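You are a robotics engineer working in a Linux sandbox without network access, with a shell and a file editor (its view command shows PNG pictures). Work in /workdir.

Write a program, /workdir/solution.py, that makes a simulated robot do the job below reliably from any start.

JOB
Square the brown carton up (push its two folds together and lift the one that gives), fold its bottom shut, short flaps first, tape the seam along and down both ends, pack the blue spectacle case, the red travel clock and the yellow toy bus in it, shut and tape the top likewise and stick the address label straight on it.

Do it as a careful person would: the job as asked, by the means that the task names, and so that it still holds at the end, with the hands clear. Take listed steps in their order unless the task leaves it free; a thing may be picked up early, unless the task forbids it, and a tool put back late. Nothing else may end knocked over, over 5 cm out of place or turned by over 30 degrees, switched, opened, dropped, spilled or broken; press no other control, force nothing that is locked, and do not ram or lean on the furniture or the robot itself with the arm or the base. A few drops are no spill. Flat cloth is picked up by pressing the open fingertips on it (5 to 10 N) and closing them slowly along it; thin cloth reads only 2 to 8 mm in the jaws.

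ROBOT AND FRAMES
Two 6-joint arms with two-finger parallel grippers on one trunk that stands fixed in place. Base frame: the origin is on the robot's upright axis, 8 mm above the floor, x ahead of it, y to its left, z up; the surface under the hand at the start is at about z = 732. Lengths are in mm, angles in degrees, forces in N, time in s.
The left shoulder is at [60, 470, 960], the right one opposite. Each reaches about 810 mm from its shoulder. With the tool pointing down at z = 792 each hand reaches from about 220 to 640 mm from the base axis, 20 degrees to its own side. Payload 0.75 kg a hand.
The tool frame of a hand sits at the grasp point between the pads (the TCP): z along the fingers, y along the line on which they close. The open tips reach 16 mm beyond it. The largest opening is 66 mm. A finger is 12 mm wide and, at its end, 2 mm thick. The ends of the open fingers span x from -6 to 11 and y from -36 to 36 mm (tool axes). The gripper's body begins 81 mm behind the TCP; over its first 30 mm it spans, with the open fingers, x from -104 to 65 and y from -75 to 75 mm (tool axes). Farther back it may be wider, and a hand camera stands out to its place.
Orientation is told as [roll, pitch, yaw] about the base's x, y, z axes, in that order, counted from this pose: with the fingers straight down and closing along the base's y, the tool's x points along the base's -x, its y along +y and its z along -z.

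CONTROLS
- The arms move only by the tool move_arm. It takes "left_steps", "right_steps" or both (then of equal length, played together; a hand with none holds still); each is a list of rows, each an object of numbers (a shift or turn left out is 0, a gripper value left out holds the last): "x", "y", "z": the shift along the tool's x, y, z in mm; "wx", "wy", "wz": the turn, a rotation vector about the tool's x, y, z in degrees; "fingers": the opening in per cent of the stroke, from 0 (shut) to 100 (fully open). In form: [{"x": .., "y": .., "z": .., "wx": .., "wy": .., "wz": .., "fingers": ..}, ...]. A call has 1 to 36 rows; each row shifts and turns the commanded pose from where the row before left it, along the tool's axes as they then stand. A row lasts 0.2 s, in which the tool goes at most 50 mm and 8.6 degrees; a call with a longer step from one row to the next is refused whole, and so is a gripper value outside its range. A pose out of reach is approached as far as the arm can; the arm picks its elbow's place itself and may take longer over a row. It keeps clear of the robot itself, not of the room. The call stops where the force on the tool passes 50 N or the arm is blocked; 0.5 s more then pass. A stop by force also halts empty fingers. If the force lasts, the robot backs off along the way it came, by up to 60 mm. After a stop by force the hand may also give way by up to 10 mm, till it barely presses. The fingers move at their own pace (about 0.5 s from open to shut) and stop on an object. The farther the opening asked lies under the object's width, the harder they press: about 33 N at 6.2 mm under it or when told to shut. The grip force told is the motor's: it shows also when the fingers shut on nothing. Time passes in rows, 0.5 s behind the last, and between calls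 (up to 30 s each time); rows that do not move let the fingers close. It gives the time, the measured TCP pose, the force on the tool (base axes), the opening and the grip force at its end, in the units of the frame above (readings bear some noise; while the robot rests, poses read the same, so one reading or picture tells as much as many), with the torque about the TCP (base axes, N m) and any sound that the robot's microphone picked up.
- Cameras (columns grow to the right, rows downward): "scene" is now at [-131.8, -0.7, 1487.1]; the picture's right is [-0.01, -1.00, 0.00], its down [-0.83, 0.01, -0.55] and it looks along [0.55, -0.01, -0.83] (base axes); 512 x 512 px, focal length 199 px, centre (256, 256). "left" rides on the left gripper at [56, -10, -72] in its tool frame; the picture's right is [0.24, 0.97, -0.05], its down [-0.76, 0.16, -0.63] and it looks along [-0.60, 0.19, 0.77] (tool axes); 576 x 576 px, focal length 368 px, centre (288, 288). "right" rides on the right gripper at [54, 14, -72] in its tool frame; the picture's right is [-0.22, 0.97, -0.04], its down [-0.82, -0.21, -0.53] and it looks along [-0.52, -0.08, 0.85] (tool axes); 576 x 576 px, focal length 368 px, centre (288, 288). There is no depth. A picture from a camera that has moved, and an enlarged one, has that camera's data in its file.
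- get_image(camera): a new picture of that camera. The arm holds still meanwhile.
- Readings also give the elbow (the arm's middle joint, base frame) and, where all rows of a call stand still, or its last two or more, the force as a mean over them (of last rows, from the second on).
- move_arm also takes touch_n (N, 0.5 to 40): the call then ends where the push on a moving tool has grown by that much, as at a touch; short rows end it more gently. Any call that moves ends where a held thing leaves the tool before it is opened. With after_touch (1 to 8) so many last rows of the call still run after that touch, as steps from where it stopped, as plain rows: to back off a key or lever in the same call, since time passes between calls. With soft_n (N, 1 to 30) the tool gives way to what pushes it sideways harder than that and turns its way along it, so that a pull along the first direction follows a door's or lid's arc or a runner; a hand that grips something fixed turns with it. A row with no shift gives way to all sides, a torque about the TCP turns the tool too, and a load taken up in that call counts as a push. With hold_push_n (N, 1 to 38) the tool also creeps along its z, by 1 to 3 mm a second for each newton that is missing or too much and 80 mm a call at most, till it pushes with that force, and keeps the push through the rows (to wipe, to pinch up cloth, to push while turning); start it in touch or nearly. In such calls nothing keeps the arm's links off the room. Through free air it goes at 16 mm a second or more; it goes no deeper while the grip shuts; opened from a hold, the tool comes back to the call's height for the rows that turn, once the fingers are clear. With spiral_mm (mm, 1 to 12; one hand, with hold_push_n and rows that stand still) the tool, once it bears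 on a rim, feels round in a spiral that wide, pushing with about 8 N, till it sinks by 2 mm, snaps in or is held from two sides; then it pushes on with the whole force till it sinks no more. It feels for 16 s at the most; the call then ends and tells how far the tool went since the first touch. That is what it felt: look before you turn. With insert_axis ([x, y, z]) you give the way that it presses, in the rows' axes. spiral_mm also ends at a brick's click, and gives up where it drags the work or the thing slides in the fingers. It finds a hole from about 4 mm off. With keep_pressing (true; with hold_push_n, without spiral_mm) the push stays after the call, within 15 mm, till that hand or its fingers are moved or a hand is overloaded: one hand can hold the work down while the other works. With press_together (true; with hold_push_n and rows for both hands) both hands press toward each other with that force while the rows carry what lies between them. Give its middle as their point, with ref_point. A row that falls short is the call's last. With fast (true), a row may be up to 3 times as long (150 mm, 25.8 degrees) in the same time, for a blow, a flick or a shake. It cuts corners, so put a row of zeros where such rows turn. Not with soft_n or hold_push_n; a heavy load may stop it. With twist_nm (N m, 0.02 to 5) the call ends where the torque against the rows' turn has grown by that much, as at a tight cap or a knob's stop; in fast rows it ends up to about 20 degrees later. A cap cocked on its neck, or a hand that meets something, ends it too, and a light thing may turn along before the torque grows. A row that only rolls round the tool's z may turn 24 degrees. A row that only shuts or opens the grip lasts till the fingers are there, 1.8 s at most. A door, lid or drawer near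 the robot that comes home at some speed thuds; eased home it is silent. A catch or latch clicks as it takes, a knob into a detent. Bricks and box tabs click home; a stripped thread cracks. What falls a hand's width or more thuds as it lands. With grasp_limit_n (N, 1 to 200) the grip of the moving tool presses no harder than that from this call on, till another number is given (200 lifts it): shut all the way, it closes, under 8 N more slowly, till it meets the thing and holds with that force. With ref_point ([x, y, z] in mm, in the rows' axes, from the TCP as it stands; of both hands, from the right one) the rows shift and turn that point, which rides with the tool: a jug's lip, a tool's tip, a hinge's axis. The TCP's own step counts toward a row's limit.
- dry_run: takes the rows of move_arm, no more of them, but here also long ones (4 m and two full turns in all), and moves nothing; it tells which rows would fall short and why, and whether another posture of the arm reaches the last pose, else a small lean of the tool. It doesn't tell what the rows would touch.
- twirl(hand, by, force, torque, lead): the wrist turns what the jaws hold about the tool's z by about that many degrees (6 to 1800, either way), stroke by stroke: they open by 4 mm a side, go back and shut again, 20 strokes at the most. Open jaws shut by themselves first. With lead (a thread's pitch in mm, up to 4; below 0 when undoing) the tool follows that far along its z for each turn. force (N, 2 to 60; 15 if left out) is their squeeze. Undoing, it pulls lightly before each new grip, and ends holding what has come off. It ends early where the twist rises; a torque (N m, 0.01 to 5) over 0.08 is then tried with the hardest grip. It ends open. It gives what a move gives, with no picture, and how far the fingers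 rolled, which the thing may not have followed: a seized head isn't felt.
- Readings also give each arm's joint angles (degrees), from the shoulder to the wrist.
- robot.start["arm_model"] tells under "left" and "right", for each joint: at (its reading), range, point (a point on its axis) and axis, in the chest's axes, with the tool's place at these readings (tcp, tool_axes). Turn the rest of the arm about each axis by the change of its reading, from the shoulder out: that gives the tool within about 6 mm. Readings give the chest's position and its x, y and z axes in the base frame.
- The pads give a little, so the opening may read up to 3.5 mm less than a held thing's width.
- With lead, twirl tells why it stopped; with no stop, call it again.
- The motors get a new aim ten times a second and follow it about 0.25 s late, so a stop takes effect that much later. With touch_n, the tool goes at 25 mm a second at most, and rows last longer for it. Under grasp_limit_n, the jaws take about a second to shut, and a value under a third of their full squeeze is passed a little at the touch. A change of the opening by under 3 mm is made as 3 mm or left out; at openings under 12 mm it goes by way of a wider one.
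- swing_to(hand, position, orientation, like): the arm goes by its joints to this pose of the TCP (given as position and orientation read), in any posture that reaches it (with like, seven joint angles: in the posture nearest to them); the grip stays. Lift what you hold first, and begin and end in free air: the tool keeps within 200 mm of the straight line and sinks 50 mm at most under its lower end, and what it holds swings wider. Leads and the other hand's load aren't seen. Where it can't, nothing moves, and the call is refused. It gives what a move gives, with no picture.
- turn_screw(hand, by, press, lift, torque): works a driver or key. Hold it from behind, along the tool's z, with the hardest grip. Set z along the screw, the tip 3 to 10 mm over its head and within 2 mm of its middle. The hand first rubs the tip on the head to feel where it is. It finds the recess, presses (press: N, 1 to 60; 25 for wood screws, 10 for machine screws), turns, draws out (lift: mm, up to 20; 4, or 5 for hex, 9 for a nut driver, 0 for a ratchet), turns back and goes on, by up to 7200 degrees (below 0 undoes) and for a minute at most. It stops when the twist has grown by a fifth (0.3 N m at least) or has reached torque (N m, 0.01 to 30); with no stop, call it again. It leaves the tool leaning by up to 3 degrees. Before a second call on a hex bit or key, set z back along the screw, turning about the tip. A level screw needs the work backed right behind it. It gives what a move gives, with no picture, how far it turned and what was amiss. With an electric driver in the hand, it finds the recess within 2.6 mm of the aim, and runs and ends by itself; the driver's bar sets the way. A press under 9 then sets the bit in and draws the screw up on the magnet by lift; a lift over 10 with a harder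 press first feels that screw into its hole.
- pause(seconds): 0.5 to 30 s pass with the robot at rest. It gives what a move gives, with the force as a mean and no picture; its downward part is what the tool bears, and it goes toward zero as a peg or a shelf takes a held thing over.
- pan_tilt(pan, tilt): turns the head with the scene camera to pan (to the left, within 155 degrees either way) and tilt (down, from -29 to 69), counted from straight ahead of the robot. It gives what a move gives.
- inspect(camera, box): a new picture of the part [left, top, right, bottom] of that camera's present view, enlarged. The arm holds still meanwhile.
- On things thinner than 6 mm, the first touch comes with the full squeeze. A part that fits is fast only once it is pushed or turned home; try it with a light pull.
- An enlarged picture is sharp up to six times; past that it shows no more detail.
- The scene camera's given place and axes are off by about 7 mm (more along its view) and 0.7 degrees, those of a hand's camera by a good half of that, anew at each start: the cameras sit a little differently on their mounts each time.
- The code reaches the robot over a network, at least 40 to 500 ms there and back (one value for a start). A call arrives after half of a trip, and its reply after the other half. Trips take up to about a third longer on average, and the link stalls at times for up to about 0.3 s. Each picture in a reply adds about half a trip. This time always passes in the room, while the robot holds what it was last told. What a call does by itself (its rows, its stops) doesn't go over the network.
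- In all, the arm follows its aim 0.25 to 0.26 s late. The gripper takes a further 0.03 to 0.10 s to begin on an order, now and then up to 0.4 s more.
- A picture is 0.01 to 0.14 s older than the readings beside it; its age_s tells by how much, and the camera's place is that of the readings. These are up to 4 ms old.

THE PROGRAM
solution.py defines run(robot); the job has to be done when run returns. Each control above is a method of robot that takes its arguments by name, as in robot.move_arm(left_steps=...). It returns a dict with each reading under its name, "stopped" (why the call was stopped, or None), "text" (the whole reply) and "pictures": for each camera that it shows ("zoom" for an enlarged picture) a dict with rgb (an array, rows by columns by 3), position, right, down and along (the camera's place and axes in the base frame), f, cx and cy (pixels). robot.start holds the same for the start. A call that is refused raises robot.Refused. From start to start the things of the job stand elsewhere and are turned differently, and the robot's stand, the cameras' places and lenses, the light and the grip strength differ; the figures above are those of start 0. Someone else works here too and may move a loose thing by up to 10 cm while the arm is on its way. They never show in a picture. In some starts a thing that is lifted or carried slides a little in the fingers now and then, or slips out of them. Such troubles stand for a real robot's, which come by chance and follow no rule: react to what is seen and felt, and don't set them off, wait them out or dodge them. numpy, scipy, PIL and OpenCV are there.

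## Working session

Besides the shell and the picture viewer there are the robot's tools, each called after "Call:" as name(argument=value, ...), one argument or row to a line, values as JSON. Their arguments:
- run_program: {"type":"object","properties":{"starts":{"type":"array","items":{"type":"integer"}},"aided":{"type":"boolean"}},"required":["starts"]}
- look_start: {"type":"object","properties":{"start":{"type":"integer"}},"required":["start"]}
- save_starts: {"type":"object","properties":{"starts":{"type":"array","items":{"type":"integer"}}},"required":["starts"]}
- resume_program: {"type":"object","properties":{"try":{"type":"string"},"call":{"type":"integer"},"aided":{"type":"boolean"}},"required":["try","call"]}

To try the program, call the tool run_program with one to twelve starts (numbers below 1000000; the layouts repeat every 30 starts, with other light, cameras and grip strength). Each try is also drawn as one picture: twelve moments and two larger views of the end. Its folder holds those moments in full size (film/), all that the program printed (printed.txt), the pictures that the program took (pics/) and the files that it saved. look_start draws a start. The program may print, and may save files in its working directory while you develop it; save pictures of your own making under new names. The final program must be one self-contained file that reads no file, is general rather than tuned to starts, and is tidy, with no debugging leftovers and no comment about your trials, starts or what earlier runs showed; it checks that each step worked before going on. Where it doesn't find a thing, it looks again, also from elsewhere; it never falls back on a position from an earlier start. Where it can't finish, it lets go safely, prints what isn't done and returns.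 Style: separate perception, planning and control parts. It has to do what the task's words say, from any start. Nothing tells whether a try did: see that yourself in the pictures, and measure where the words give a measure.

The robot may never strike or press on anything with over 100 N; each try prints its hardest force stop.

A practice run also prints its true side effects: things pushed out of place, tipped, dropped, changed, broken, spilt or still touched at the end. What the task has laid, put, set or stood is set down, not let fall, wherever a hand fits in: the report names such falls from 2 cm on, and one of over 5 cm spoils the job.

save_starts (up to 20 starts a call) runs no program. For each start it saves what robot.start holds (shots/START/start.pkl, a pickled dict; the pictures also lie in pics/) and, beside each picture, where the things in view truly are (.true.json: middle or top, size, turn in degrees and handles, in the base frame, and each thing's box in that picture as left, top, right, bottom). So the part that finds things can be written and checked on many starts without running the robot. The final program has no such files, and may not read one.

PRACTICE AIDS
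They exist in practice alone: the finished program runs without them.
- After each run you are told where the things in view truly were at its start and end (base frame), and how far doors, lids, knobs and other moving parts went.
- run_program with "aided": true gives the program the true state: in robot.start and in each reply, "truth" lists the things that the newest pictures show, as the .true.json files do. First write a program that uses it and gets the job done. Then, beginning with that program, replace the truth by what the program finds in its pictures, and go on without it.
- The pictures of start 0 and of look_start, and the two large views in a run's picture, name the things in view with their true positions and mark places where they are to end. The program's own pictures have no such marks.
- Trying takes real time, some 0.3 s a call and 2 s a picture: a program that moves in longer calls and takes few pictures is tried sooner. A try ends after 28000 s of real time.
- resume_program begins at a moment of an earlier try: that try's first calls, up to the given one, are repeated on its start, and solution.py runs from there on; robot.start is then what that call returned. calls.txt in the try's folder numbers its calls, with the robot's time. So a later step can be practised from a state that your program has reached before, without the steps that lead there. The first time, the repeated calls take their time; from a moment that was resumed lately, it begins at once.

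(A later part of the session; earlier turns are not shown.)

Call:
run_program(
  starts=[151,153,154,156,157,164,167,169,172,173,174,176],
  aided=true,
)

```text
start 151: the program ran to its end; ended at 573 s after 162 calls; force stops 0; side effects: none; picture: runs/136_start151/film.png
truly, at the start (base frame, mm): blue spectacle case middle [379.0, 180.0, 756.0], turned -50.0 degrees; brown carton inside top [316.0, -294.0, 812.0], turned -58.0 degrees; red travel clock middle [481.0, 92.0, 751.0], turned -58.0 degrees; yellow toy bus middle [360.0, -28.0, 757.0], turned -12.0 degrees; address label middle [475.0, -39.0, 814.0], turned -88.0 degrees; brown carton back bottom flap middle [355.0, -435.0, 749.0], turned to 0.0 degrees (shut 90.0, open 0.0); brown carton back wall middle [428.0, -389.0, 749.0], turned to 178.0 degrees (shut 90.0, open 0.0); brown carton front bottom flap middle [281.0, -317.0, 740.0], turned to 0.0 degrees (shut 90.0, open 0.0); brown carton left bottom flap middle [265.0, -285.0, 747.0], turned to 0.0 degrees (shut 90.0, open 0.0); brown carton back top flap middle [501.0, -344.0, 749.0], turned to 0.0 degrees (shut 90.0, open 0.0); brown carton left wall middle [335.0, -241.0, 747.0], turned to 2.0 degrees (shut 90.0, open 0.0); red tape gun middle [395.0, -605.0, 767.0], turned 20.0 degrees; brown carton front top flap middle [427.0, -225.0, 740.0], turned to 0.0 degrees (shut 90.0, open 0.0); brown carton left top flap middle [405.0, -197.0, 747.0], turned to 0.0 degrees (shut 90.0, open 0.0); parcel leaflet middle [701.0, -335.0, 871.0], turned -93.0 degrees
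truly, at the end (base frame, mm): brown carton middle [326.0, -160.0, 793.0], turned -66.0 degrees; blue spectacle case middle [379.0, 180.0, 756.0], turned -50.0 degrees; red travel clock middle [481.0, 92.0, 751.0], turned -58.0 degrees; yellow toy bus middle [445.0, 275.0, 757.0], turned 15.0 degrees; address label middle [475.0, -39.0, 814.0], turned -88.0 degrees; brown carton back bottom flap middle [298.0, -307.0, 877.0], turned to -9.3 degrees (shut 90.0, open 0.0); brown carton back wall middle [375.0, -269.0, 872.0], turned to 116.9 degrees (shut 90.0, open 0.0); red tape gun middle [395.0, -605.0, 767.0], turned 20.0 degrees; brown carton right bottom flap middle [313.0, -331.0, 778.0], turned to 0.6 degrees (shut 90.0, open 0.0); brown carton back top flap middle [455.0, -235.0, 874.0], turned to -4.4 degrees (shut 90.0, open 0.0); brown carton right wall middle [388.0, -298.0, 778.0], turned to 63.1 degrees (shut 90.0, open 0.0); brown carton left bottom flap middle [238.0, -165.0, 888.0], turned to 0.0 degrees (shut 90.0, open 0.0)
truly, parts that move: brown carton back bottom flap turns from 90 (shut) to 0 (open) degrees: 0 at the start, -27.4 to 0 on the way, -9.3 at the end; brown carton back wall turns from 90 (shut) to 0 (open) degrees: 178 at the start, 45 to 178 on the way, 116.9 at the end; brown carton front bottom flap turns from 90 (shut) to 0 (open) degrees: 0 at the start, 0 to 0.3 on the way, 0.3 at the end; brown carton left bottom flap turns from 90 (shut) to 0 (open) degrees: 0 at the start, 0 to 0 on the way, 0 at the end; brown carton back top flap turns from 90 (shut) to 0 (open) degrees: 0 at the start, -17.4 to 0 on the way, -4.4 at the end; brown carton left wall turns from 90 (shut) to 0 (open) degrees: 2 at the start, 2 to 135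 on the way, 70.8 at the end; brown carton front top flap turns from 90 (shut) to 0 (open) degrees: 0 at the start, 0 to 9.3 on the way, 2.6 at the end; brown carton left top flap turns from 90 (shut) to 0 (open) degrees: 0 at the start, -0.4 to 0 on the way, -0.4 at the end
Once more, since the right hand has missed or lost what it was to hold.
FAILED stand_up #162 Trouble('the carton is not to be seen in the shape that it should have')

start 153: the program ran to its end; ended at 1412 s after 546 calls; force stops 0; side effects: none; picture: runs/136_start153/film.png
truly, at the start (base frame, mm): brown carton middle [365.0, -286.0, 739.0], turned -88.0 degrees; blue spectacle case middle [415.0, 109.0, 754.0], turned -143.0 degrees; brown carton inside top [321.0, -287.0, 811.0], turned -88.0 degrees; red travel clock middle [542.0, 88.0, 750.0], turned -95.0 degrees; yellow toy bus middle [378.0, -53.0, 759.0], turned 178.0 degrees; address label middle [586.0, -107.0, 812.0], turned -79.0 degrees; brown carton left bottom flap middle [282.0, -253.0, 745.0], turned to 0.0 degrees (shut 90.0, open 0.0); brown carton front bottom flap middle [279.0, -289.0, 739.0], turned to 0.0 degrees (shut 90.0, open 0.0); brown carton left wall middle [364.0, -251.0, 745.0], turned to 2.0 degrees (shut 90.0, open 0.0); brown carton back bottom flap middle [284.0, -429.0, 748.0], turned to 0.0 degrees (shut 90.0, open 0.0); brown carton back wall middle [370.0, -425.0, 748.0], turned to 178.0 degrees (shut 90.0, open 0.0); brown carton left top flap middle [447.0, -248.0, 745.0], turned to 0.0 degrees (shut 90.0, open 0.0); brown carton front top flap middle [452.0, -283.0, 739.0], turned to 0.0 degrees (shut 90.0, open 0.0); brown carton back top flap middle [457.0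, -422.0, 748.0], turned to 0.0 degrees (shut 90.0, open 0.0); label feeder middle [612.0, -102.0, 775.0], turned -79.0 degrees
truly, at the end (base frame, mm): brown carton middle [408.0, -124.0, 790.0], turned -44.0 degrees; blue spectacle case middle [394.0, -180.0, 761.0], turned -44.0 degrees; red travel clock middle [366.0, -171.0, 795.0], turned -131.0 degrees; yellow toy bus middle [336.0, -206.0, 765.0], turned -41.0 degrees; address label middle [364.0, -162.0, 842.0], turned -134.0 degrees; red tape gun middle [351.0, -692.0, 766.0], turned 42.0 degrees; brown carton back top flap middle [338.0, -206.0, 840.0], turned to 90.2 degrees (shut 90.0, open 0.0); brown carton right top flap middle [411.0, -229.0, 836.0], turned to 89.9 degrees (shut 90.0, open 0.0)
truly, parts that move: brown carton left bottom flap turns from 90 (shut) to 0 (open) degrees: 0 at the start, 0 to 158.2 on the way, 89.7 at the end; brown carton front bottom flap turns from 90 (shut) to 0 (open) degrees: 0 at the start, 0 to 90.3 on the way, 90 at the end; brown carton left wall turns from 90 (shut) to 0 (open) degrees: 2 at the start, 2 to 135 on the way, 87.2 at the end; brown carton back bottom flap turns from 90 (shut) to 0 (open) degrees: 0 at the start, -15.9 to 90.3 on the way, 90 at the end; brown carton back wall turns from 90 (shut) to 0 (open) degrees: 178 at the start, 45 to 178 on the way, 92.8 at the end; brown carton left top flap turns from 90 (shut) to 0 (open) degrees: 0 at the start, 0 to 163.6 on the way, 89.9 at the end; brown carton front top flap turns from 90 (shut) to 0 (open) degrees: 0 at the start, -78.4 to 90.3 on the way, 90.2 at the end; brown carton back top flap turns from 90 (shut) to 0 (open) degrees: 0 at the start, -68.8 to 90.3 on the way, 90.2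 at the end
Once more, since the right hand has missed or lost what it was to hold.

start 154: the program ran to its end; ended at 1490 s after 551 calls; force stops 0; side effects: none; picture: runs/136_start154/film.png
truly, at the start (base frame, mm): blue spectacle case middle [367.0, 374.0, 760.0], turned -109.0 degrees; brown carton inside top [400.0, 7.0, 816.0], turned -138.0 degrees; red travel clock middle [483.0, 356.0, 756.0], turned -135.0 degrees; yellow toy bus middle [307.0, 162.0, 764.0], turned 124.0 degrees; address label middle [456.0, 172.0, 818.0], turned -75.0 degrees; brown carton back wall middle [324.0, -119.0, 753.0], turned to 178.0 degrees (shut 90.0, open 0.0); brown carton back bottom flap middle [267.0, -55.0, 753.0], turned to 0.0 degrees (shut 90.0, open 0.0); brown carton back top flap middle [382.0, -184.0, 753.0], turned to 0.0 degrees (shut 90.0, open 0.0); brown carton front bottom flap middle [372.0, 38.0, 744.0], turned to 0.0 degrees (shut 90.0, open 0.0); brown carton left wall middle [455.0, -3.0, 750.0], turned to 2.0 degrees (shut 90.0, open 0.0); brown carton left bottom flap middle [401.0, 59.0, 750.0], turned to 0.0 degrees (shut 90.0, open 0.0); brown carton front top flap middle [486.0, -91.0, 744.0], turned to 0.0 degrees (shut 90.0, open 0.0); brown carton left top flap middle [510.0, -65.0, 750.0], turned to 0.0 degrees (shut 90.0, open 0.0); label feeder middle [481.0, 179.0, 780.0], turned -75.0 degrees; red tape gun middle [406.0, -407.0, 771.0], turned 53.0 degrees
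truly, at the end (base frame, mm): brown carton middle [430.0, -43.0, 795.0], turned -42.0 degrees; blue spectacle case middle [424.0, -85.0, 767.0], turned 135.0 degrees; red travel clock middle [406.0, -112.0, 803.0], turned -112.0 degrees; yellow toy bus middle [367.0, -128.0, 769.0], turned 139.0 degrees; address label middle [395.0, -82.0, 848.0], turned -132.0 degrees; red tape gun middle [412.0, -407.0, 771.0], turned 51.0 degrees; label feeder middle [481.0, 179.0, 780.0], turned -74.0 degrees
truly, parts that move: brown carton back wall turns from 90 (shut) to 0 (open) degrees: 178 at the start, 45 to 178 on the way, 92.8 at the end; brown carton back bottom flap turns from 90 (shut) to 0 (open) degrees: 0 at the start, -17.2 to 90.4 on the way, 90 at the end; brown carton back top flap turns from 90 (shut) to 0 (open) degrees: 0 at the start, -68.3 to 90.3 on the way, 90.1 at the end; brown carton front bottom flap turns from 90 (shut) to 0 (open) degrees: 0 at the start, 0 to 90.4 on the way, 90 at the end; brown carton left wall turns from 90 (shut) to 0 (open) degrees: 2 at the start, 2 to 135 on the way, 87.2 at the end; brown carton left bottom flap turns from 90 (shut) to 0 (open) degrees: 0 at the start, 0 to 156.5 on the way, 89.7 at the end; brown carton front top flap turns from 90 (shut) to 0 (open) degrees: 0 at the start, -78.3 to 90.3 on the way, 90 at the end; brown carton left top flap turns from 90 (shut) to 0 (open) degrees: 0 at the start, 0 to 164.4 on the way, 90.1 at the end

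start 156: the program ran to its end; ended at 1251 s after 446 calls; force stops 0; side effects: none; picture: runs/136_start156/film.png
truly, at the start (base frame, mm): brown carton middle [453.0, -69.0, 736.0], turned -77.0 degrees; blue spectacle case middle [570.0, 219.0, 751.0], turned 59.0 degrees; brown carton inside top [409.0, -79.0, 807.0], turned -77.0 degrees; red travel clock middle [398.0, 332.0, 747.0], turned -32.0 degrees; yellow toy bus middle [454.0, 198.0, 753.0], turned -152.0 degrees; address label middle [596.0, 51.0, 809.0], turned -87.0 degrees; brown carton left bottom flap middle [364.0, -53.0, 742.0], turned to 0.0 degrees (shut 90.0, open 0.0); brown carton front bottom flap middle [368.0, -88.0, 736.0], turned to 0.0 degrees (shut 90.0, open 0.0); brown carton left wall middle [445.0, -35.0, 742.0], turned to 2.0 degrees (shut 90.0, open 0.0); brown carton back bottom flap middle [399.0, -225.0, 744.0], turned to 0.0 degrees (shut 90.0, open 0.0); brown carton back wall middle [483.0, -206.0, 744.0], turned to 178.0 degrees (shut 90.0, open 0.0); brown carton left top flap middle [525.0, -17.0, 742.0], turned to 0.0 degrees (shut 90.0, open 0.0); brown carton front top flap middle [537.0, -50.0, 736.0], turned to 0.0 degrees (shut 90.0, open 0.0); brown carton back top flap middle [568.0, -187.0, 744.0], turned to 0.0 degrees (shut 90.0, open 0.0); label feeder middle [622.0, 53.0, 771.0], turned -87.0 degrees
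truly, at the end (base frame, mm): brown carton middle [487.0, -14.0, 786.0], turned -43.0 degrees; blue spectacle case middle [476.0, -62.0, 758.0], turned -42.0 degrees; brown carton inside top [438.0, -66.0, 742.0], turned -43.0 degrees; red travel clock middle [444.0, -84.0, 790.0], turned -132.0 degrees; yellow toy bus middle [425.0, -101.0, 758.0], turned -45.0 degrees; address label middle [450.0, -52.0, 839.0], turned -134.0 degrees
truly, parts that move: brown carton left bottom flap turns from 90 (shut) to 0 (open) degrees: 0 at the start, 0 to 158.4 on the way, 89.7 at the end; brown carton front bottom flap turns from 90 (shut) to 0 (open) degrees: 0 at the start, -0.9 to 90.3 on the way, 90 at the end; brown carton left wall turns from 90 (shut) to 0 (open) degrees: 2 at the start, 2 to 135 on the way, 88.1 at the end; brown carton back bottom flap turns from 90 (shut) to 0 (open) degrees: 0 at the start, -16.4 to 90.4 on the way, 90 at the end; brown carton back wall turns from 90 (shut) to 0 (open) degrees: 178 at the start, 45 to 178 on the way, 91.9 at the end; brown carton left top flap turns from 90 (shut) to 0 (open) degrees: 0 at the start, 0 to 167.2 on the way, 90.7 at the end; brown carton front top flap turns from 90 (shut) to 0 (open) degrees: 0 at the start, -76.3 to 90.4 on the way, 90.3 at the end; brown carton back top flap turns from 90 (shut) to 0 (open) degrees: 0 at the start, -64.9 to 90.3 on the way, 90.2 at the end

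start 157: the program ran to its end; ended at 1276 s after 499 calls; force stops 0; side effects: none; picture: runs/136_start157/film.png
truly, at the start (base frame, mm): brown carton middle [450.0, -135.0, 742.0], turned -83.0 degrees; blue spectacle case middle [340.0, 236.0, 757.0], turned -102.0 degrees; brown carton inside top [406.0, -141.0, 814.0], turned -83.0 degrees; red travel clock middle [529.0, 280.0, 753.0], turned 81.0 degrees; yellow toy bus middle [321.0, 82.0, 761.0], turned -157.0 degrees; address label middle [573.0, 134.0, 815.0], turned -91.0 degrees; brown carton left bottom flap middle [364.0, -111.0, 748.0], turned to 0.0 degrees (shut 90.0, open 0.0); brown carton front bottom flap middle [364.0, -146.0, 742.0], turned to 0.0 degrees (shut 90.0, open 0.0); brown carton left wall middle [445.0, -100.0, 748.0], turned to 2.0 degrees (shut 90.0, open 0.0); brown carton back bottom flap middle [383.0, -285.0, 751.0], turned to 0.0 degrees (shut 90.0, open 0.0); brown carton left top flap middle [527.0, -90.0, 748.0], turned to 0.0 degrees (shut 90.0, open 0.0); brown carton back wall middle [468.0, -274.0, 751.0], turned to 178.0 degrees (shut 90.0, open 0.0); brown carton front top flap middle [536.0, -124.0, 742.0], turned to 0.0 degrees (shut 90.0, open 0.0); brown carton back top flap middle [554.0, -263.0, 751.0], turned to 0.0 degrees (shut 90.0, open 0.0); label feeder middle [599.0, 134.0, 778.0], turned -91.0 degrees
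truly, at the end (base frame, mm): brown carton middle [443.0, -44.0, 793.0], turned -45.0 degrees; blue spectacle case middle [434.0, -101.0, 765.0], turned 137.0 degrees; brown carton inside top [392.0, -94.0, 748.0], turned -45.0 degrees; red travel clock middle [399.0, -110.0, 799.0], turned 43.0 degrees; yellow toy bus middle [374.0, -128.0, 766.0], turned 134.0 degrees; address label middle [408.0, -80.0, 845.0], turned -136.0 degrees
truly, parts that move: brown carton left bottom flap turns from 90 (shut) to 0 (open) degrees: 0 at the start, 0 to 162.5 on the way, 89.7 at the end; brown carton front bottom flap turns from 90 (shut) to 0 (open) degrees: 0 at the start, 0 to 90.3 on the way, 90 at the end; brown carton left wall turns from 90 (shut) to 0 (open) degrees: 2 at the start, 2 to 135 on the way, 87.5 at the end; brown carton back bottom flap turns from 90 (shut) to 0 (open) degrees: 0 at the start, -15 to 90.3 on the way, 90 at the end; brown carton left top flap turns from 90 (shut) to 0 (open) degrees: 0 at the start, 0 to 166.2 on the way, 90.1 at the end; brown carton back wall turns from 90 (shut) to 0 (open) degrees: 178 at the start, 45 to 178 on the way, 92.5 at the end; brown carton front top flap turns from 90 (shut) to 0 (open) degrees: 0 at the start, -75.1 to 90.3 on the way, 90.3 at the end; brown carton back top flap turns from 90 (shut) to 0 (open) degrees: 0 at the start, -69.6 to 90.3 on the way, 90.3 at the end
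Once more, since a fold has slipped off the fingertips.

start 164: the program ran to its end; ended at 600 s after 257 calls; force stops 0; side effects: none; picture: runs/136_start164/film.png
truly, at the start (base frame, mm): brown carton middle [376.0, -65.0, 737.0], turned -77.0 degrees; blue spectacle case middle [428.0, 314.0, 752.0], turned 45.0 degrees; brown carton inside top [333.0, -75.0, 809.0], turned -77.0 degrees; red travel clock middle [516.0, 237.0, 749.0], turned -53.0 degrees; yellow toy bus middle [358.0, 113.0, 755.0], turned -154.0 degrees; address label middle [542.0, 90.0, 810.0], turned -83.0 degrees; brown carton back bottom flap middle [323.0, -221.0, 746.0], turned to 0.0 degrees (shut 90.0, open 0.0); brown carton front bottom flap middle [292.0, -84.0, 737.0], turned to 0.0 degrees (shut 90.0, open 0.0); brown carton left bottom flap middle [288.0, -49.0, 743.0], turned to 0.0 degrees (shut 90.0, open 0.0); brown carton back wall middle [407.0, -202.0, 746.0], turned to 178.0 degrees (shut 90.0, open 0.0); brown carton left wall middle [369.0, -31.0, 743.0], turned to 2.0 degrees (shut 90.0, open 0.0); brown carton back top flap middle [491.0, -183.0, 746.0], turned to 0.0 degrees (shut 90.0, open 0.0); brown carton front top flap middle [461.0, -46.0, 737.0], turned to 0.0 degrees (shut 90.0, open 0.0); brown carton left top flap middle [449.0, -13.0, 743.0], turned to 0.0 degrees (shut 90.0, open 0.0); label feeder middle [568.0, 93.0, 773.0], turned -83.0 degrees
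truly, at the end (base frame, mm): brown carton middle [339.0, -176.0, 857.0], turned -37.0 degrees; blue spectacle case middle [428.0, 314.0, 752.0], turned 45.0 degrees; brown carton inside top [382.0, -118.0, 901.0], turned -37.0 degrees; red travel clock middle [516.0, 237.0, 749.0], turned -53.0 degrees; yellow toy bus middle [349.0, 356.0, 755.0], turned -128.0 degrees; address label middle [542.0, 90.0, 810.0], turned -83.0 degrees; brown carton front bottom flap middle [338.0, -176.0, 943.0], turned to -1.5 degrees (shut 90.0, open 0.0); brown carton right bottom flap middle [453.0, -170.0, 930.0], turned to 42.7 degrees (shut 90.0, open 0.0)
truly, parts that move: brown carton back bottom flap turns from 90 (shut) to 0 (open) degrees: 0 at the start, -13.8 to 0.5 on the way, -1.4 at the end; brown carton front bottom flap turns from 90 (shut) to 0 (open) degrees: 0 at the start, -7.2 to 0.7 on the way, -1.5 at the end; brown carton left bottom flap turns from 90 (shut) to 0 (open) degrees: 0 at the start, 0 to 76.5 on the way, 44.1 at the end; brown carton back wall turns from 90 (shut) to 0 (open) degrees: 178 at the start, 45 to 178 on the way, 94.1 at the end; brown carton left wall turns from 90 (shut) to 0 (open) degrees: 2 at the start, 2 to 135 on the way, 85.9 at the end; brown carton back top flap turns from 90 (shut) to 0 (open) degrees: 0 at the start, 0 to 5.1 on the way, 1.5 at the end; brown carton front top flap turns from 90 (shut) to 0 (open) degrees: 0 at the start, 0 to 1.5 on the way, 1.1 at the end; brown carton left top flap turns from 90 (shut) to 0 (open) degrees: 0 at the start, 0 to 0 on the way, 0 at the end
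Once more, since the folds do not give.
FAILED shut_bottom #257 Trouble('the short flaps do not stay down')

start 167: the program ran to its end; ended at 1774 s after 741 calls; force stops 0; side effects: none; picture: runs/136_start167/film.png
truly, at the start (base frame, mm): brown carton middle [393.0, -90.0, 751.0], turned -99.0 degrees; blue spectacle case middle [341.0, 110.0, 768.0], turned -87.0 degrees; brown carton inside top [349.0, -83.0, 823.0], turned -99.0 degrees; red travel clock middle [490.0, 281.0, 763.0], turned -161.0 degrees; yellow toy bus middle [320.0, 335.0, 768.0], turned -118.0 degrees; address label middle [551.0, 56.0, 824.0], turned -58.0 degrees; brown carton front bottom flap middle [307.0, -77.0, 751.0], turned to 0.0 degrees (shut 90.0, open 0.0); brown carton left bottom flap middle [316.0, -43.0, 757.0], turned to 0.0 degrees (shut 90.0, open 0.0); brown carton left wall middle [398.0, -55.0, 757.0], turned to 2.0 degrees (shut 90.0, open 0.0); brown carton back bottom flap middle [287.0, -215.0, 760.0], turned to 0.0 degrees (shut 90.0, open 0.0); brown carton back wall middle [372.0, -228.0, 760.0], turned to 178.0 degrees (shut 90.0, open 0.0); brown carton left top flap middle [479.0, -67.0, 757.0], turned to 0.0 degrees (shut 90.0, open 0.0); brown carton front top flap middle [478.0, -103.0, 751.0], turned to 0.0 degrees (shut 90.0, open 0.0); brown carton back top flap middle [457.0, -241.0, 760.0], turned to 0.0 degrees (shut 90.0, open 0.0); label feeder middle [573.0, 69.0, 787.0], turned -58.0 degrees; red tape gun middle [420.0, -486.0, 778.0], turned 45.0 degrees
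truly, at the end (base frame, mm): brown carton middle [414.0, -147.0, 871.0], turned 3.0 degrees; blue spectacle case middle [341.0, 112.0, 768.0], turned -87.0 degrees; brown carton inside top [410.0, -76.0, 915.0], turned 3.0 degrees; red travel clock middle [490.0, 281.0, 763.0], turned -161.0 degrees; yellow toy bus middle [320.0, 335.0, 768.0], turned -118.0 degrees; address label middle [551.0, 56.0, 824.0], turned -58.0 degrees; red tape gun middle [427.0, -518.0, 778.0], turned 40.0 degrees; brown carton front top flap middle [414.0, -147.0, 784.0], turned to 0.3 degrees (shut 90.0, open 0.0); parcel leaflet middle [760.0, -280.0, 882.0], turned -96.0 degrees
truly, parts that move: brown carton front bottom flap turns from 90 (shut) to 0 (open) degrees: 0 at the start, -0.4 to 90.4 on the way, 90.3 at the end; brown carton left bottom flap turns from 90 (shut) to 0 (open) degrees: 0 at the start, 0 to 160 on the way, 90 at the end; brown carton left wall turns from 90 (shut) to 0 (open) degrees: 2 at the start, 2 to 135 on the way, 88.7 at the end; brown carton back bottom flap turns from 90 (shut) to 0 (open) degrees: 0 at the start, -15.4 to 90.4 on the way, 90.3 at the end; brown carton back wall turns from 90 (shut) to 0 (open) degrees: 178 at the start, 45 to 178 on the way, 91.3 at the end; brown carton left top flap turns from 90 (shut) to 0 (open) degrees: 0 at the start, 0 to 0.3 on the way, 0.3 at the end; brown carton front top flap turns from 90 (shut) to 0 (open) degrees: 0 at the start, -0.6 to 1.9 on the way, 0.3 at the end; brown carton back top flap turns from 90 (shut) to 0 (open) degrees: 0 at the start, -1.2 to 1.3 on the way, -0.9 at the end
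Once more, since the right hand has missed or lost what it was to hold.
Once more, since the right hand has missed or lost what it was to hold.
Once more, since the roller has left its way.
Once more, since the roller has left its way.
Once more, since the tape gun was not at its place.
Once more, since the tape gun has slid in the jaws.
Once more, since the tape gun has slid in the jaws.
Once more, since the tape gun has slid in the jaws.
Once more, since the tape gun has slid in the jaws.
Once more, since the tape gun has slid in the jaws.
Once more, since the right hand has missed or lost what it was to hold.
Once more, since the tape gun had to be laid ready.
Once more, since the tape gun has slid in the jaws.
Once more, since the tape gun droops too far.
Once more, since the tape gun had to be laid ready.
Once more, since the tape gun had to be laid ready.
Once more, since the tape gun had to be laid ready.
Once more, since the tape gun had to be laid ready.
Once more, since the tape gun had to be laid ready.
Once more, since the tape gun had to be laid ready.
Once more, since the tape gun had to be laid ready.
Once more, since the tape gun had to be laid ready.
Once more, since the tape gun had to be laid ready.
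Once more, since the tape gun had to be laid ready.
Once more, since the tape gun had to be laid ready.
FAILED tape_bottom #741 Trouble('the tape gun had to be laid ready')

start 169: the program ran to its end; ended at 741 s after 288 calls; force stops 0; side effects: none; picture: runs/136_start169/film.png
truly, at the start (base frame, mm): brown carton middle [449.0, -111.0, 748.0], turned -78.0 degrees; blue spectacle case middle [367.0, 166.0, 765.0], turned 22.0 degrees; brown carton inside top [406.0, -120.0, 820.0], turned -78.0 degrees; red travel clock middle [464.0, 278.0, 760.0], turned 83.0 degrees; yellow toy bus middle [402.0, 74.0, 768.0], turned -54.0 degrees; address label middle [536.0, 115.0, 822.0], turned -85.0 degrees; brown carton left bottom flap middle [361.0, -94.0, 755.0], turned to 0.0 degrees (shut 90.0, open 0.0); brown carton front bottom flap middle [365.0, -129.0, 748.0], turned to 0.0 degrees (shut 90.0, open 0.0); brown carton left wall middle [442.0, -76.0, 755.0], turned to 2.0 degrees (shut 90.0, open 0.0); brown carton back bottom flap middle [395.0, -266.0, 757.0], turned to 0.0 degrees (shut 90.0, open 0.0); brown carton back wall middle [479.0, -247.0, 757.0], turned to 178.0 degrees (shut 90.0, open 0.0); label feeder middle [562.0, 117.0, 784.0], turned -85.0 degrees; brown carton left top flap middle [522.0, -59.0, 755.0], turned to 0.0 degrees (shut 90.0, open 0.0); brown carton front top flap middle [533.0, -92.0, 748.0], turned to 0.0 degrees (shut 90.0, open 0.0); brown carton back top flap middle [564.0, -229.0, 757.0], turned to 0.0 degrees (shut 90.0, open 0.0)
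truly, at the end (base frame, mm): brown carton middle [352.0, -170.0, 868.0], turned -39.0 degrees; blue spectacle case middle [367.0, 166.0, 765.0], turned 22.0 degrees; brown carton inside top [397.0, -114.0, 913.0], turned -39.0 degrees; red travel clock middle [464.0, 278.0, 760.0], turned 83.0 degrees; yellow toy bus middle [350.0, 330.0, 768.0], turned -79.0 degrees; address label middle [536.0, 115.0, 822.0], turned -85.0 degrees; brown carton front bottom flap middle [351.0, -171.0, 955.0], turned to -1.4 degrees (shut 90.0, open 0.0); red tape gun middle [508.0, -487.0, 776.0], turned 33.0 degrees; brown carton right bottom flap middle [463.0, -166.0, 939.0], turned to 48.2 degrees (shut 90.0, open 0.0)
truly, parts that move: brown carton left bottom flap turns from 90 (shut) to 0 (open) degrees: 0 at the start, 0 to 100.3 on the way, 51.9 at the end; brown carton front bottom flap turns from 90 (shut) to 0 (open) degrees: 0 at the start, -7.6 to 1 on the way, -1.4 at the end; brown carton left wall turns from 90 (shut) to 0 (open) degrees: 2 at the start, 2 to 135 on the way, 86.7 at the end; brown carton back bottom flap turns from 90 (shut) to 0 (open) degrees: 0 at the start, -14.3 to 0.4 on the way, -1.5 at the end; brown carton back wall turns from 90 (shut) to 0 (open) degrees: 178 at the start, 45 to 178 on the way, 93.3 at the end; brown carton left top flap turns from 90 (shut) to 0 (open) degrees: 0 at the start, 0 to 0 on the way, 0 at the end; brown carton front top flap turns from 90 (shut) to 0 (open) degrees: 0 at the start, -0.6 to 1.5 on the way, 1.2 at the end; brown carton back top flap turns from 90 (shut) to 0 (open) degrees: 0 at the start, 0 to 5.9 on the way, 0.7 at the end
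Once more, since a short flap did not go in.
FAILED shut_bottom #288 Trouble('the short flaps do not stay down')

start 172: the program ran to its end; ended at 1525 s after 589 calls; force stops 0; side effects: none; picture: runs/136_start172/film.png
truly, at the start (base frame, mm): brown carton middle [442.0, -37.0, 741.0], turned -98.0 degrees; blue spectacle case middle [206.0, 353.0, 757.0], turned 89.0 degrees; brown carton inside top [398.0, -31.0, 813.0], turned -98.0 degrees; red travel clock middle [299.0, 363.0, 752.0], turned 169.0 degrees; yellow toy bus middle [257.0, 120.0, 760.0], turned 8.0 degrees; address label middle [486.0, 161.0, 815.0], turned -65.0 degrees; red tape gun middle [445.0, -460.0, 768.0], turned 57.0 degrees; label feeder middle [510.0, 172.0, 777.0], turned -65.0 degrees; brown carton right wall middle [418.0, -210.0, 744.0], turned to 2.0 degrees (shut 90.0, open 0.0); brown carton right top flap middle [500.0, -222.0, 744.0], turned to -0.0 degrees (shut 90.0, open 0.0); brown carton left bottom flap middle [366.0, 9.0, 747.0], turned to 0.0 degrees (shut 90.0, open 0.0); brown carton right bottom flap middle [336.0, -199.0, 744.0], turned to -0.0 degrees (shut 90.0, open 0.0); brown carton back wall middle [423.0, -175.0, 750.0], turned to 178.0 degrees (shut 90.0, open 0.0); brown carton back top flap middle [508.0, -187.0, 750.0], turned to 0.0 degrees (shut 90.0, open 0.0); brown carton left wall middle [447.0, -2.0, 747.0], turned to 2.0 degrees (shut 90.0, open 0.0); brown carton back bottom flap middle [337.0, -163.0, 750.0], turned to 0.0 degrees (shut 90.0, open 0.0)
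truly, at the end (base frame, mm): brown carton middle [457.0, -50.0, 792.0], turned -50.0 degrees; red travel clock middle [404.0, -101.0, 798.0], turned 35.0 degrees; yellow toy bus middle [393.0, -133.0, 766.0], turned 129.0 degrees; address label middle [416.0, -85.0, 845.0], turned -141.0 degrees; red tape gun middle [444.0, -459.0, 768.0], turned 57.0 degrees
truly, parts that move: brown carton right wall turns from 90 (shut) to 0 (open) degrees: 2 at the start, 2 to 135 on the way, 87.4 at the end; brown carton right top flap turns from 90 (shut) to 0 (open) degrees: -0 at the start, -0 to 109.1 on the way, 89.8 at the end; brown carton left bottom flap turns from 90 (shut) to 0 (open) degrees: 0 at the start, 0 to 168.8 on the way, 89.7 at the end; brown carton right bottom flap turns from 90 (shut) to 0 (open) degrees: -0 at the start, -0 to 161 on the way, 89.7 at the end; brown carton back wall turns from 90 (shut) to 0 (open) degrees: 178 at the start, 45 to 178 on the way, 92.6 at the end; brown carton back top flap turns from 90 (shut) to 0 (open) degrees: 0 at the start, -70.1 to 90.3 on the way, 90.1 at the end; brown carton left wall turns from 90 (shut) to 0 (open) degrees: 2 at the start, 2 to 135 on the way, 87.4 at the end; brown carton back bottom flap turns from 90 (shut) to 0 (open) degrees: 0 at the start, -16 to 90.6 on the way, 90 at the end
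Once more, since the spectacle case had to be pulled nearer.
Once more, since the spectacle case had to be pulled nearer.
Once more, since the spectacle case had to be laid ready.
Once more, since the right hand has missed or lost what it was to hold.
Once more, since the tape gun was not at its place.

start 173: the program ran to its end; ended at 1494 s after 556 calls; force stops 0; side effects: none; picture: runs/136_start173/film.png
truly, at the start (base frame, mm): blue spectacle case middle [397.0, 141.0, 762.0], turned 157.0 degrees; brown carton inside top [426.0, -117.0, 818.0], turned -124.0 degrees; red travel clock middle [514.0, 229.0, 757.0], turned -85.0 degrees; yellow toy bus middle [326.0, -53.0, 764.0], turned 30.0 degrees; address label middle [549.0, 64.0, 819.0], turned -79.0 degrees; brown carton front bottom flap middle [391.0, -93.0, 746.0], turned to 0.0 degrees (shut 90.0, open 0.0); brown carton back bottom flap middle [312.0, -209.0, 755.0], turned to 0.0 degrees (shut 90.0, open 0.0); brown carton left bottom flap middle [414.0, -66.0, 752.0], turned to 0.0 degrees (shut 90.0, open 0.0); brown carton back wall middle [383.0, -257.0, 755.0], turned to 178.0 degrees (shut 90.0, open 0.0); brown carton left wall middle [482.0, -113.0, 752.0], turned to 2.0 degrees (shut 90.0, open 0.0); brown carton front top flap middle [534.0, -191.0, 746.0], turned to 0.0 degrees (shut 90.0, open 0.0); brown carton left top flap middle [550.0, -160.0, 752.0], turned to 0.0 degrees (shut 90.0, open 0.0); brown carton back top flap middle [454.0, -306.0, 755.0], turned to 0.0 degrees (shut 90.0, open 0.0); label feeder middle [575.0, 69.0, 782.0], turned -79.0 degrees; parcel leaflet middle [709.0, -425.0, 877.0], turned -85.0 degrees
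truly, at the end (base frame, mm): brown carton middle [434.0, -36.0, 797.0], turned -43.0 degrees; blue spectacle case middle [423.0, -90.0, 769.0], turned 136.0 degrees; brown carton inside top [385.0, -88.0, 752.0], turned -43.0 degrees; red travel clock middle [387.0, -101.0, 801.0], turned -136.0 degrees; yellow toy bus middle [366.0, -120.0, 769.0], turned 137.0 degrees; address label middle [397.0, -74.0, 849.0], turned -135.0 degrees; red tape gun middle [388.0, -584.0, 773.0], turned -36.0 degrees
truly, parts that move: brown carton front bottom flap turns from 90 (shut) to 0 (open) degrees: 0 at the start, 0 to 90.4 on the way, 90 at the end; brown carton back bottom flap turns from 90 (shut) to 0 (open) degrees: 0 at the start, -15.9 to 90.3 on the way, 90 at the end; brown carton left bottom flap turns from 90 (shut) to 0 (open) degrees: 0 at the start, 0 to 155.4 on the way, 89.7 at the end; brown carton back wall turns from 90 (shut) to 0 (open) degrees: 178 at the start, 45 to 178 on the way, 90.9 at the end; brown carton left wall turns from 90 (shut) to 0 (open) degrees: 2 at the start, 2 to 135 on the way, 89.1 at the end; brown carton front top flap turns from 90 (shut) to 0 (open) degrees: 0 at the start, -80.5 to 90.3 on the way, 90.3 at the end; brown carton left top flap turns from 90 (shut) to 0 (open) degrees: 0 at the start, 0 to 166.4 on the way, 89.9 at the end; brown carton back top flap turns from 90 (shut) to 0 (open) degrees: 0 at the start, -66.3 to 90.3 on the way, 90.2 at the end
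Once more, since the tape gun was not at its place.

start 174: the program ran to its end; ended at 1554 s after 538 calls; force stops 0; side effects: none; picture: runs/136_start174/film.png
truly, at the start (base frame, mm): blue spectacle case middle [451.0, 59.0, 762.0], turned -98.0 degrees; brown carton inside top [421.0, -176.0, 818.0], turned -122.0 degrees; red travel clock middle [440.0, 224.0, 757.0], turned 16.0 degrees; yellow toy bus middle [366.0, 2.0, 763.0], turned 84.0 degrees; address label middle [610.0, 69.0, 819.0], turned -129.0 degrees; brown carton front bottom flap middle [385.0, -154.0, 746.0], turned to 0.0 degrees (shut 90.0, open 0.0); brown carton left bottom flap middle [407.0, -126.0, 752.0], turned to 0.0 degrees (shut 90.0, open 0.0); brown carton back bottom flap middle [312.0, -273.0, 755.0], turned to 0.0 degrees (shut 90.0, open 0.0); brown carton left wall middle [477.0, -169.0, 752.0], turned to 2.0 degrees (shut 90.0, open 0.0); brown carton back wall middle [385.0, -318.0, 755.0], turned to 178.0 degrees (shut 90.0, open 0.0); brown carton left top flap middle [547.0, -213.0, 752.0], turned to 0.0 degrees (shut 90.0, open 0.0); brown carton front top flap middle [532.0, -245.0, 746.0], turned to 0.0 degrees (shut 90.0, open 0.0); brown carton back top flap middle [459.0, -364.0, 755.0], turned to 0.0 degrees (shut 90.0, open 0.0); label feeder middle [630.0, 52.0, 782.0], turned -129.0 degrees
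truly, at the end (base frame, mm): brown carton middle [465.0, -33.0, 797.0], turned -44.0 degrees; blue spectacle case middle [453.0, -87.0, 769.0], turned -44.0 degrees; red travel clock middle [420.0, -101.0, 801.0], turned -48.0 degrees; yellow toy bus middle [400.0, -122.0, 768.0], turned 138.0 degrees; address label middle [426.0, -71.0, 849.0], turned -133.0 degrees; red tape gun middle [438.0, -543.0, 773.0], turned 11.0 degrees
truly, parts that move: brown carton front bottom flap turns from 90 (shut) to 0 (open) degrees: 0 at the start, -3.3 to 90.3 on the way, 90 at the end; brown carton left bottom flap turns from 90 (shut) to 0 (open) degrees: 0 at the start, 0 to 159.9 on the way, 89.7 at the end; brown carton back bottom flap turns from 90 (shut) to 0 (open) degrees: 0 at the start, -16.7 to 90.4 on the way, 90 at the end; brown carton left wall turns from 90 (shut) to 0 (open) degrees: 2 at the start, 2 to 135 on the way, 89.6 at the end; brown carton back wall turns from 90 (shut) to 0 (open) degrees: 178 at the start, 45 to 178 on the way, 90.4 at the end; brown carton left top flap turns from 90 (shut) to 0 (open) degrees: 0 at the start, 0 to 166.2 on the way, 90.4 at the end; brown carton front top flap turns from 90 (shut) to 0 (open) degrees: 0 at the start, -76.7 to 90.4 on the way, 90.3 at the end; brown carton back top flap turns from 90 (shut) to 0 (open) degrees: 0 at the start, -65.4 to 90.4 on the way, 90.2 at the end
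Once more, since a fold has slipped off the fingertips.

start 176: the program ran to its end; ended at 1399 s after 558 calls; force stops 0; side effects: none; picture: runs/136_start176/film.png
truly, at the start (base frame, mm): brown carton middle [265.0, -127.0, 733.0], turned -81.0 degrees; blue spectacle case middle [282.0, 84.0, 749.0], turned -99.0 degrees; brown carton inside top [221.0, -133.0, 804.0], turned -81.0 degrees; red travel clock middle [422.0, 226.0, 744.0], turned -112.0 degrees; yellow toy bus middle [293.0, 232.0, 752.0], turned -72.0 degrees; address label middle [414.0, 60.0, 806.0], turned -98.0 degrees; label feeder middle [440.0, 56.0, 768.0], turned -98.0 degrees; brown carton front top flap middle [350.0, -114.0, 733.0], turned to 0.0 degrees (shut 90.0, open 0.0); brown carton left top flap middle [341.0, -80.0, 739.0], turned to 0.0 degrees (shut 90.0, open 0.0); brown carton left wall middle [260.0, -92.0, 739.0], turned to 2.0 degrees (shut 90.0, open 0.0); brown carton back top flap middle [372.0, -252.0, 741.0], turned to 0.0 degrees (shut 90.0, open 0.0); brown carton back wall middle [286.0, -265.0, 741.0], turned to 178.0 degrees (shut 90.0, open 0.0); brown carton back bottom flap middle [201.0, -278.0, 741.0], turned to 0.0 degrees (shut 90.0, open 0.0); red tape gun middle [417.0, -477.0, 760.0], turned 50.0 degrees; parcel leaflet middle [699.0, -172.0, 863.0], turned -83.0 degrees
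truly, at the end (base frame, mm): brown carton middle [406.0, -62.0, 783.0], turned -39.0 degrees; blue spectacle case middle [405.0, -103.0, 756.0], turned 138.0 degrees; brown carton inside top [360.0, -117.0, 739.0], turned -39.0 degrees; red travel clock middle [373.0, -131.0, 791.0], turned -42.0 degrees; yellow toy bus middle [345.0, -146.0, 756.0], turned -36.0 degrees; address label middle [376.0, -100.0, 836.0], turned -127.0 degrees; red tape gun middle [424.0, -472.0, 760.0], turned 47.0 degrees
truly, parts that move: brown carton front top flap turns from 90 (shut) to 0 (open) degrees: 0 at the start, -77.3 to 90.3 on the way, 90.1 at the end; brown carton left top flap turns from 90 (shut) to 0 (open) degrees: 0 at the start, 0 to 166.1 on the way, 90.7 at the end; brown carton left wall turns from 90 (shut) to 0 (open) degrees: 2 at the start, 2 to 135 on the way, 87.2 at the end; brown carton back top flap turns from 90 (shut) to 0 (open) degrees: 0 at the start, -68.6 to 90.3 on the way, 90.1 at the end; brown carton back wall turns from 90 (shut) to 0 (open) degrees: 178 at the start, 45 to 178 on the way, 92.8 at the end; brown carton back bottom flap turns from 90 (shut) to 0 (open) degrees: 0 at the start, -16.2 to 90.3 on the way, 90 at the end; brown carton left bottom flap turns from 90 (shut) to 0 (open) degrees: 0 at the start, 0 to 159.9 on the way, 89.8 at the end; brown carton front bottom flap turns from 90 (shut) to 0 (open) degrees: 0 at the start, -5.6 to 90.3 on the way, 90.1 at the end
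Once more, since a short flap did not go in.
Once more, since a finger came down on the travel clock.
```

```bash
cd /workdir; cp -r src tmp/src_ctx15b; cat src/q_job.py | sed -n 1,175p
```

```text
class Folding(Squaring):
    """Standing the tube up, and bending its flaps."""

    def look_over(self, guess, **latitude):
        """Find the carton with both hands out of the way."""
        self.scene.carton = guess
        self.park(*SIDES)
        return self.find_carton(guess, **latitude)

    def carry_by_flap(self):
        """Lift the open tube by a flap and stand it, that flap on top, where it can be worked on."""
        def slacks(site, boxes):
            yield from closing_slacks(scene, site._replace(corner=90.0), boxes)
            yield plan_lift_by_flap(carton, site.base, boxes).slack

        scene, carton = self.scene, self.scene.carton
        site = self.clear_site([carton._replace(base=base, lying=False) for base in sites(scene.table)], slacks)
        near, grasp, lifted, above, down = plan_lift_by_flap(carton, site.base, scene.boxes()).needed
        self.travel('right', near, 50)
        self.check_unmoved(self.find_carton(carton).tube, carton.tube)
        self.rig.move(step=10, right=grasp)
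        self.grasp('right', Carton, Load.held_by(down, [site.box], CARTON_WEIGHT), BOARD)
        self.rig.move(step=15, right=lifted)
        self.check_hold('right')
        self.travel('right', above)
        self.set_down('right', down, 21)
        self.release('right', 40)
        self.withdraw('right', 60)
        if self.look_over(site, shear=20, bend=15, shapes=site.tumbled()).lying:
            raise Mishap('the carton has fallen over')

    @persistent
    def stand_up(self):
        if self.look_over(self.scene.carton, shear=20, shapes=self.scene.carton.tumbled()).lying:
            self.carry_by_flap()

    def squeeze(self, holds, force=0.0, step=14, off=0.0):
        goals = {side: [hold.goal(side, force, off) for hold in holds] for side in SIDES}
        if not self.rig.move(step=step, turn=5, **goals):
            raise Mishap('the hands were stopped at the carton')
        if force and sum(arm.shortfall @ unit(arm.push) for arm in self.arms.values()) < -20:
            raise Mishap('the hands have missed or lost the carton')

    def carry(self, site):
        """Take the carton between both hands, let it hang from them and set it down on a site."""
        carton = self.scene.carton
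        force = 14.0 if carton.full else 9.5
        first, *between, last = plan_carrying(carton, site, self.scene.boxes()).needed
        self.travel_both({side: first.raised(50).goal(side, off=18) for side in SIDES})
        self.check_unmoved(self.find_carton(carton, shear=0).base, carton.base)
        for push, off, step in ((0, 18, 14), (0, 0, 6), (force, 0, 5)):
            self.squeeze([first], push, step, off)
        self.squeeze(between[:1], force, step=5)
        if carton.lying != site.lying:
            self.squeeze([between[0].twisted(angle) for angle in (*TWISTS, *TWISTS, 0)], force)
        self.squeeze(between[1:], force, step=10)
        for height in range(15, -12, -5):
            self.squeeze([last.raised(height)], force, step=4)
            if max(arm.shortfall[2] for arm in self.arms.values()) < -3:
                break
        self.scene.carton = site
        self.squeeze([last.raised(height + 3)], step=6)
        self.squeeze([last, last.raised(50)], off=18)
        self.look_over(site, bend=15, shapes=site.tumbled() if carton.lying or site.lying else ())

    def tow(self, site):
        """Slide the standing carton to a site by one of its flaps."""
        carton = self.scene.carton
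        side, (near, pinch, *along, away) = plan_towing(carton, site, self.scene.boxes()).needed
        self.park(OTHER[side])
        self.travel(side, near, 40)
        self.check_unmoved(self.find_carton(carton, shear=0).base, carton.base)
        self.rig.move(step=10, **{side: pinch})
        self.grasp(side, Carton, NO_LOAD, BOARD)
        self.rig.move(step=8, turn=3, **{side: [pose.shifted(4 * UP) for pose in along]})
        self.scene.carton = site
        self.release(side, 40)
        self.rig.move(step=12, **{side: away})
        self.look_over(site, bend=30)

    def bring_to_site(self, options, needs):
        """Have the carton stand at the first of some options at which needs(scene, carton, boxes) are met."""
        def slacks(site, boxes):
            yield from needs(self.scene, site, boxes)
            if site is not carton:
                yield 2 * (plan_towing(carton, site, boxes) or plan_carrying(carton, site, boxes)).slack

        carton = self.scene.carton
        site = self.clear_site(options, slacks)
        if site is not carton:
            bring = self.tow if plan_towing(carton, site, self.scene.boxes()) else self.carry
            bring(site)

    def has_room(self, needs, but=()):
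        return least(functools.partial(needs, self.scene, boxes=self.scene.boxes(but)))(self.scene.carton) > 0

    def settle(self, needs):
        """The carton, carried elsewhere if some needs are met there but not where it stands.

        While both its ends are open, it would fold up between the hands."""
        with contextlib.suppress(Cramped):
            for _ in range(3):
                carton = self.scene.carton
                if not carton.lying and self.has_room(needs):
                    break
                if max(carton.under, *carton.flaps) < 30:
                    self.carry_by_flap()
                else:
                    options = [carton._replace(base=base, lying=False) for base in sites(self.scene.table)]
                    self.bring_to_site([carton] * (not carton.lying) + options, needs)
        return self.scene.carton

    def push_through(self, ways):
        """Lead both hands through their goals; at a jam they go back.

        One that trails pushes harder, and one that holds the carton down follows where it gives."""
        efforts, given = dict.fromkeys(SIDES, 1.0), dict.fromkeys(SIDES, 0.0)
        for index in range(1, len(ways['left'])):
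            for side, arm in self.arms.items():
                holds = max(arm.push[2], ways[side][index].push[2]) <= -HOLD
                given[side] = holds * np.clip(given[side] + arm.shortfall[2], 0, 16)
            goals = {side: way[index]._replace(pose=way[index].pose.shifted(-given[side] * UP))
                     for side, way in ways.items()}
            for _ in range(4):
                moved = self.rig.move(step=9, **{side: goal._replace(push=efforts[side] * goal.push)
                                                 for side, goal in goals.items()})
                trails = {side: max(np.dot([unit(goal.push), -UP], self.arms[side].shortfall))
                          for side, goal in goals.items() if goal.push.any() and goal.push[2] > -HOLD}
                slow = [side for side, trail in trails.items() if trail > 9 and efforts[side] < 2.1
                        and abs(unit(goals[side].push)[2]) < 0.98]
                if not (moved and slow):
                    break
                efforts.update({side: efforts[side] + 0.3 for side in slow})
            if not moved or max(trails.values(), default=0) > 24:
                self.rig.move(step=9, **{side: [goal._replace(width=None) for goal in way[:max(index - 1, 1)][::-1]]
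                                         for side, way in ways.items()})
                return False
        return True

    def bend_flaps(self, planner, needs, rests, pinches=None):
        """Carry out a stroke of both hands, whose last two goals lead away again; gives the angles of the flaps.

        `rests` tells at what angles it should leave which flaps."""
        def all_needs(scene, carton, boxes):
            yield from needs(scene, carton, boxes)
            yield planner(carton, boxes).slack

        carton = self.scene.carton if planner(self.scene.carton, self.scene.boxes()) else self.settle(all_needs)
        ways = planner(carton, self.scene.boxes()).needed
        self.travel_both({side: way[0] for side, way in ways.items()})
        self.check_unmoved(self.find_carton(carton, shear=0).base, carton.base)
        flaps = carton.flaps
        if self.push_through({side: way[:-2] for side, way in ways.items()}):
            flaps = vec(*[rests.get(k, angle) for k, angle in enumerate(flaps)])
            if pinches:
                self.rig.grip(**pinches)
                self.rig.grip(**dict.fromkeys(pinches, WIDEST))
            self.rig.move(step=12, **{side: way[-2:] for side, way in ways.items()})
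        self.scene.carton = carton._replace(flaps=np.min([carton.flaps, flaps, np.zeros(4)], 0))
        self.park(*SIDES)
        return self.find_carton(carton._replace(flaps=flaps, corner=89.0), bend=100).flaps[list(rests)]

    def set_square(self):
        """An open tube that has sprung back askew would wedge its flaps."""
        for beyond in (2, 8, 30):
            carton, planner = self.scene.carton, functools.partial(plan_shearing, beyond=beyond)
            is_open = not carton.under and carton.flaps.max() < 60
            if is_open and abs(carton.corner - 90) > 4 + beyond / 6 and planner(carton, self.scene.boxes()):
                self.bend_flaps(planner, closing_slacks, {})

    def fold_singly(self):
        """Push in the short flaps that stand, where their forces would not balance each other."""
        for side, k in SHORT_FLAPS.items():
            if self.scene.carton.flaps[k] < 35:
                self.bend_flaps(functools.partial(plan_one_short_flap, side=side), closing_slacks, {k: HALF_SHUT})
```

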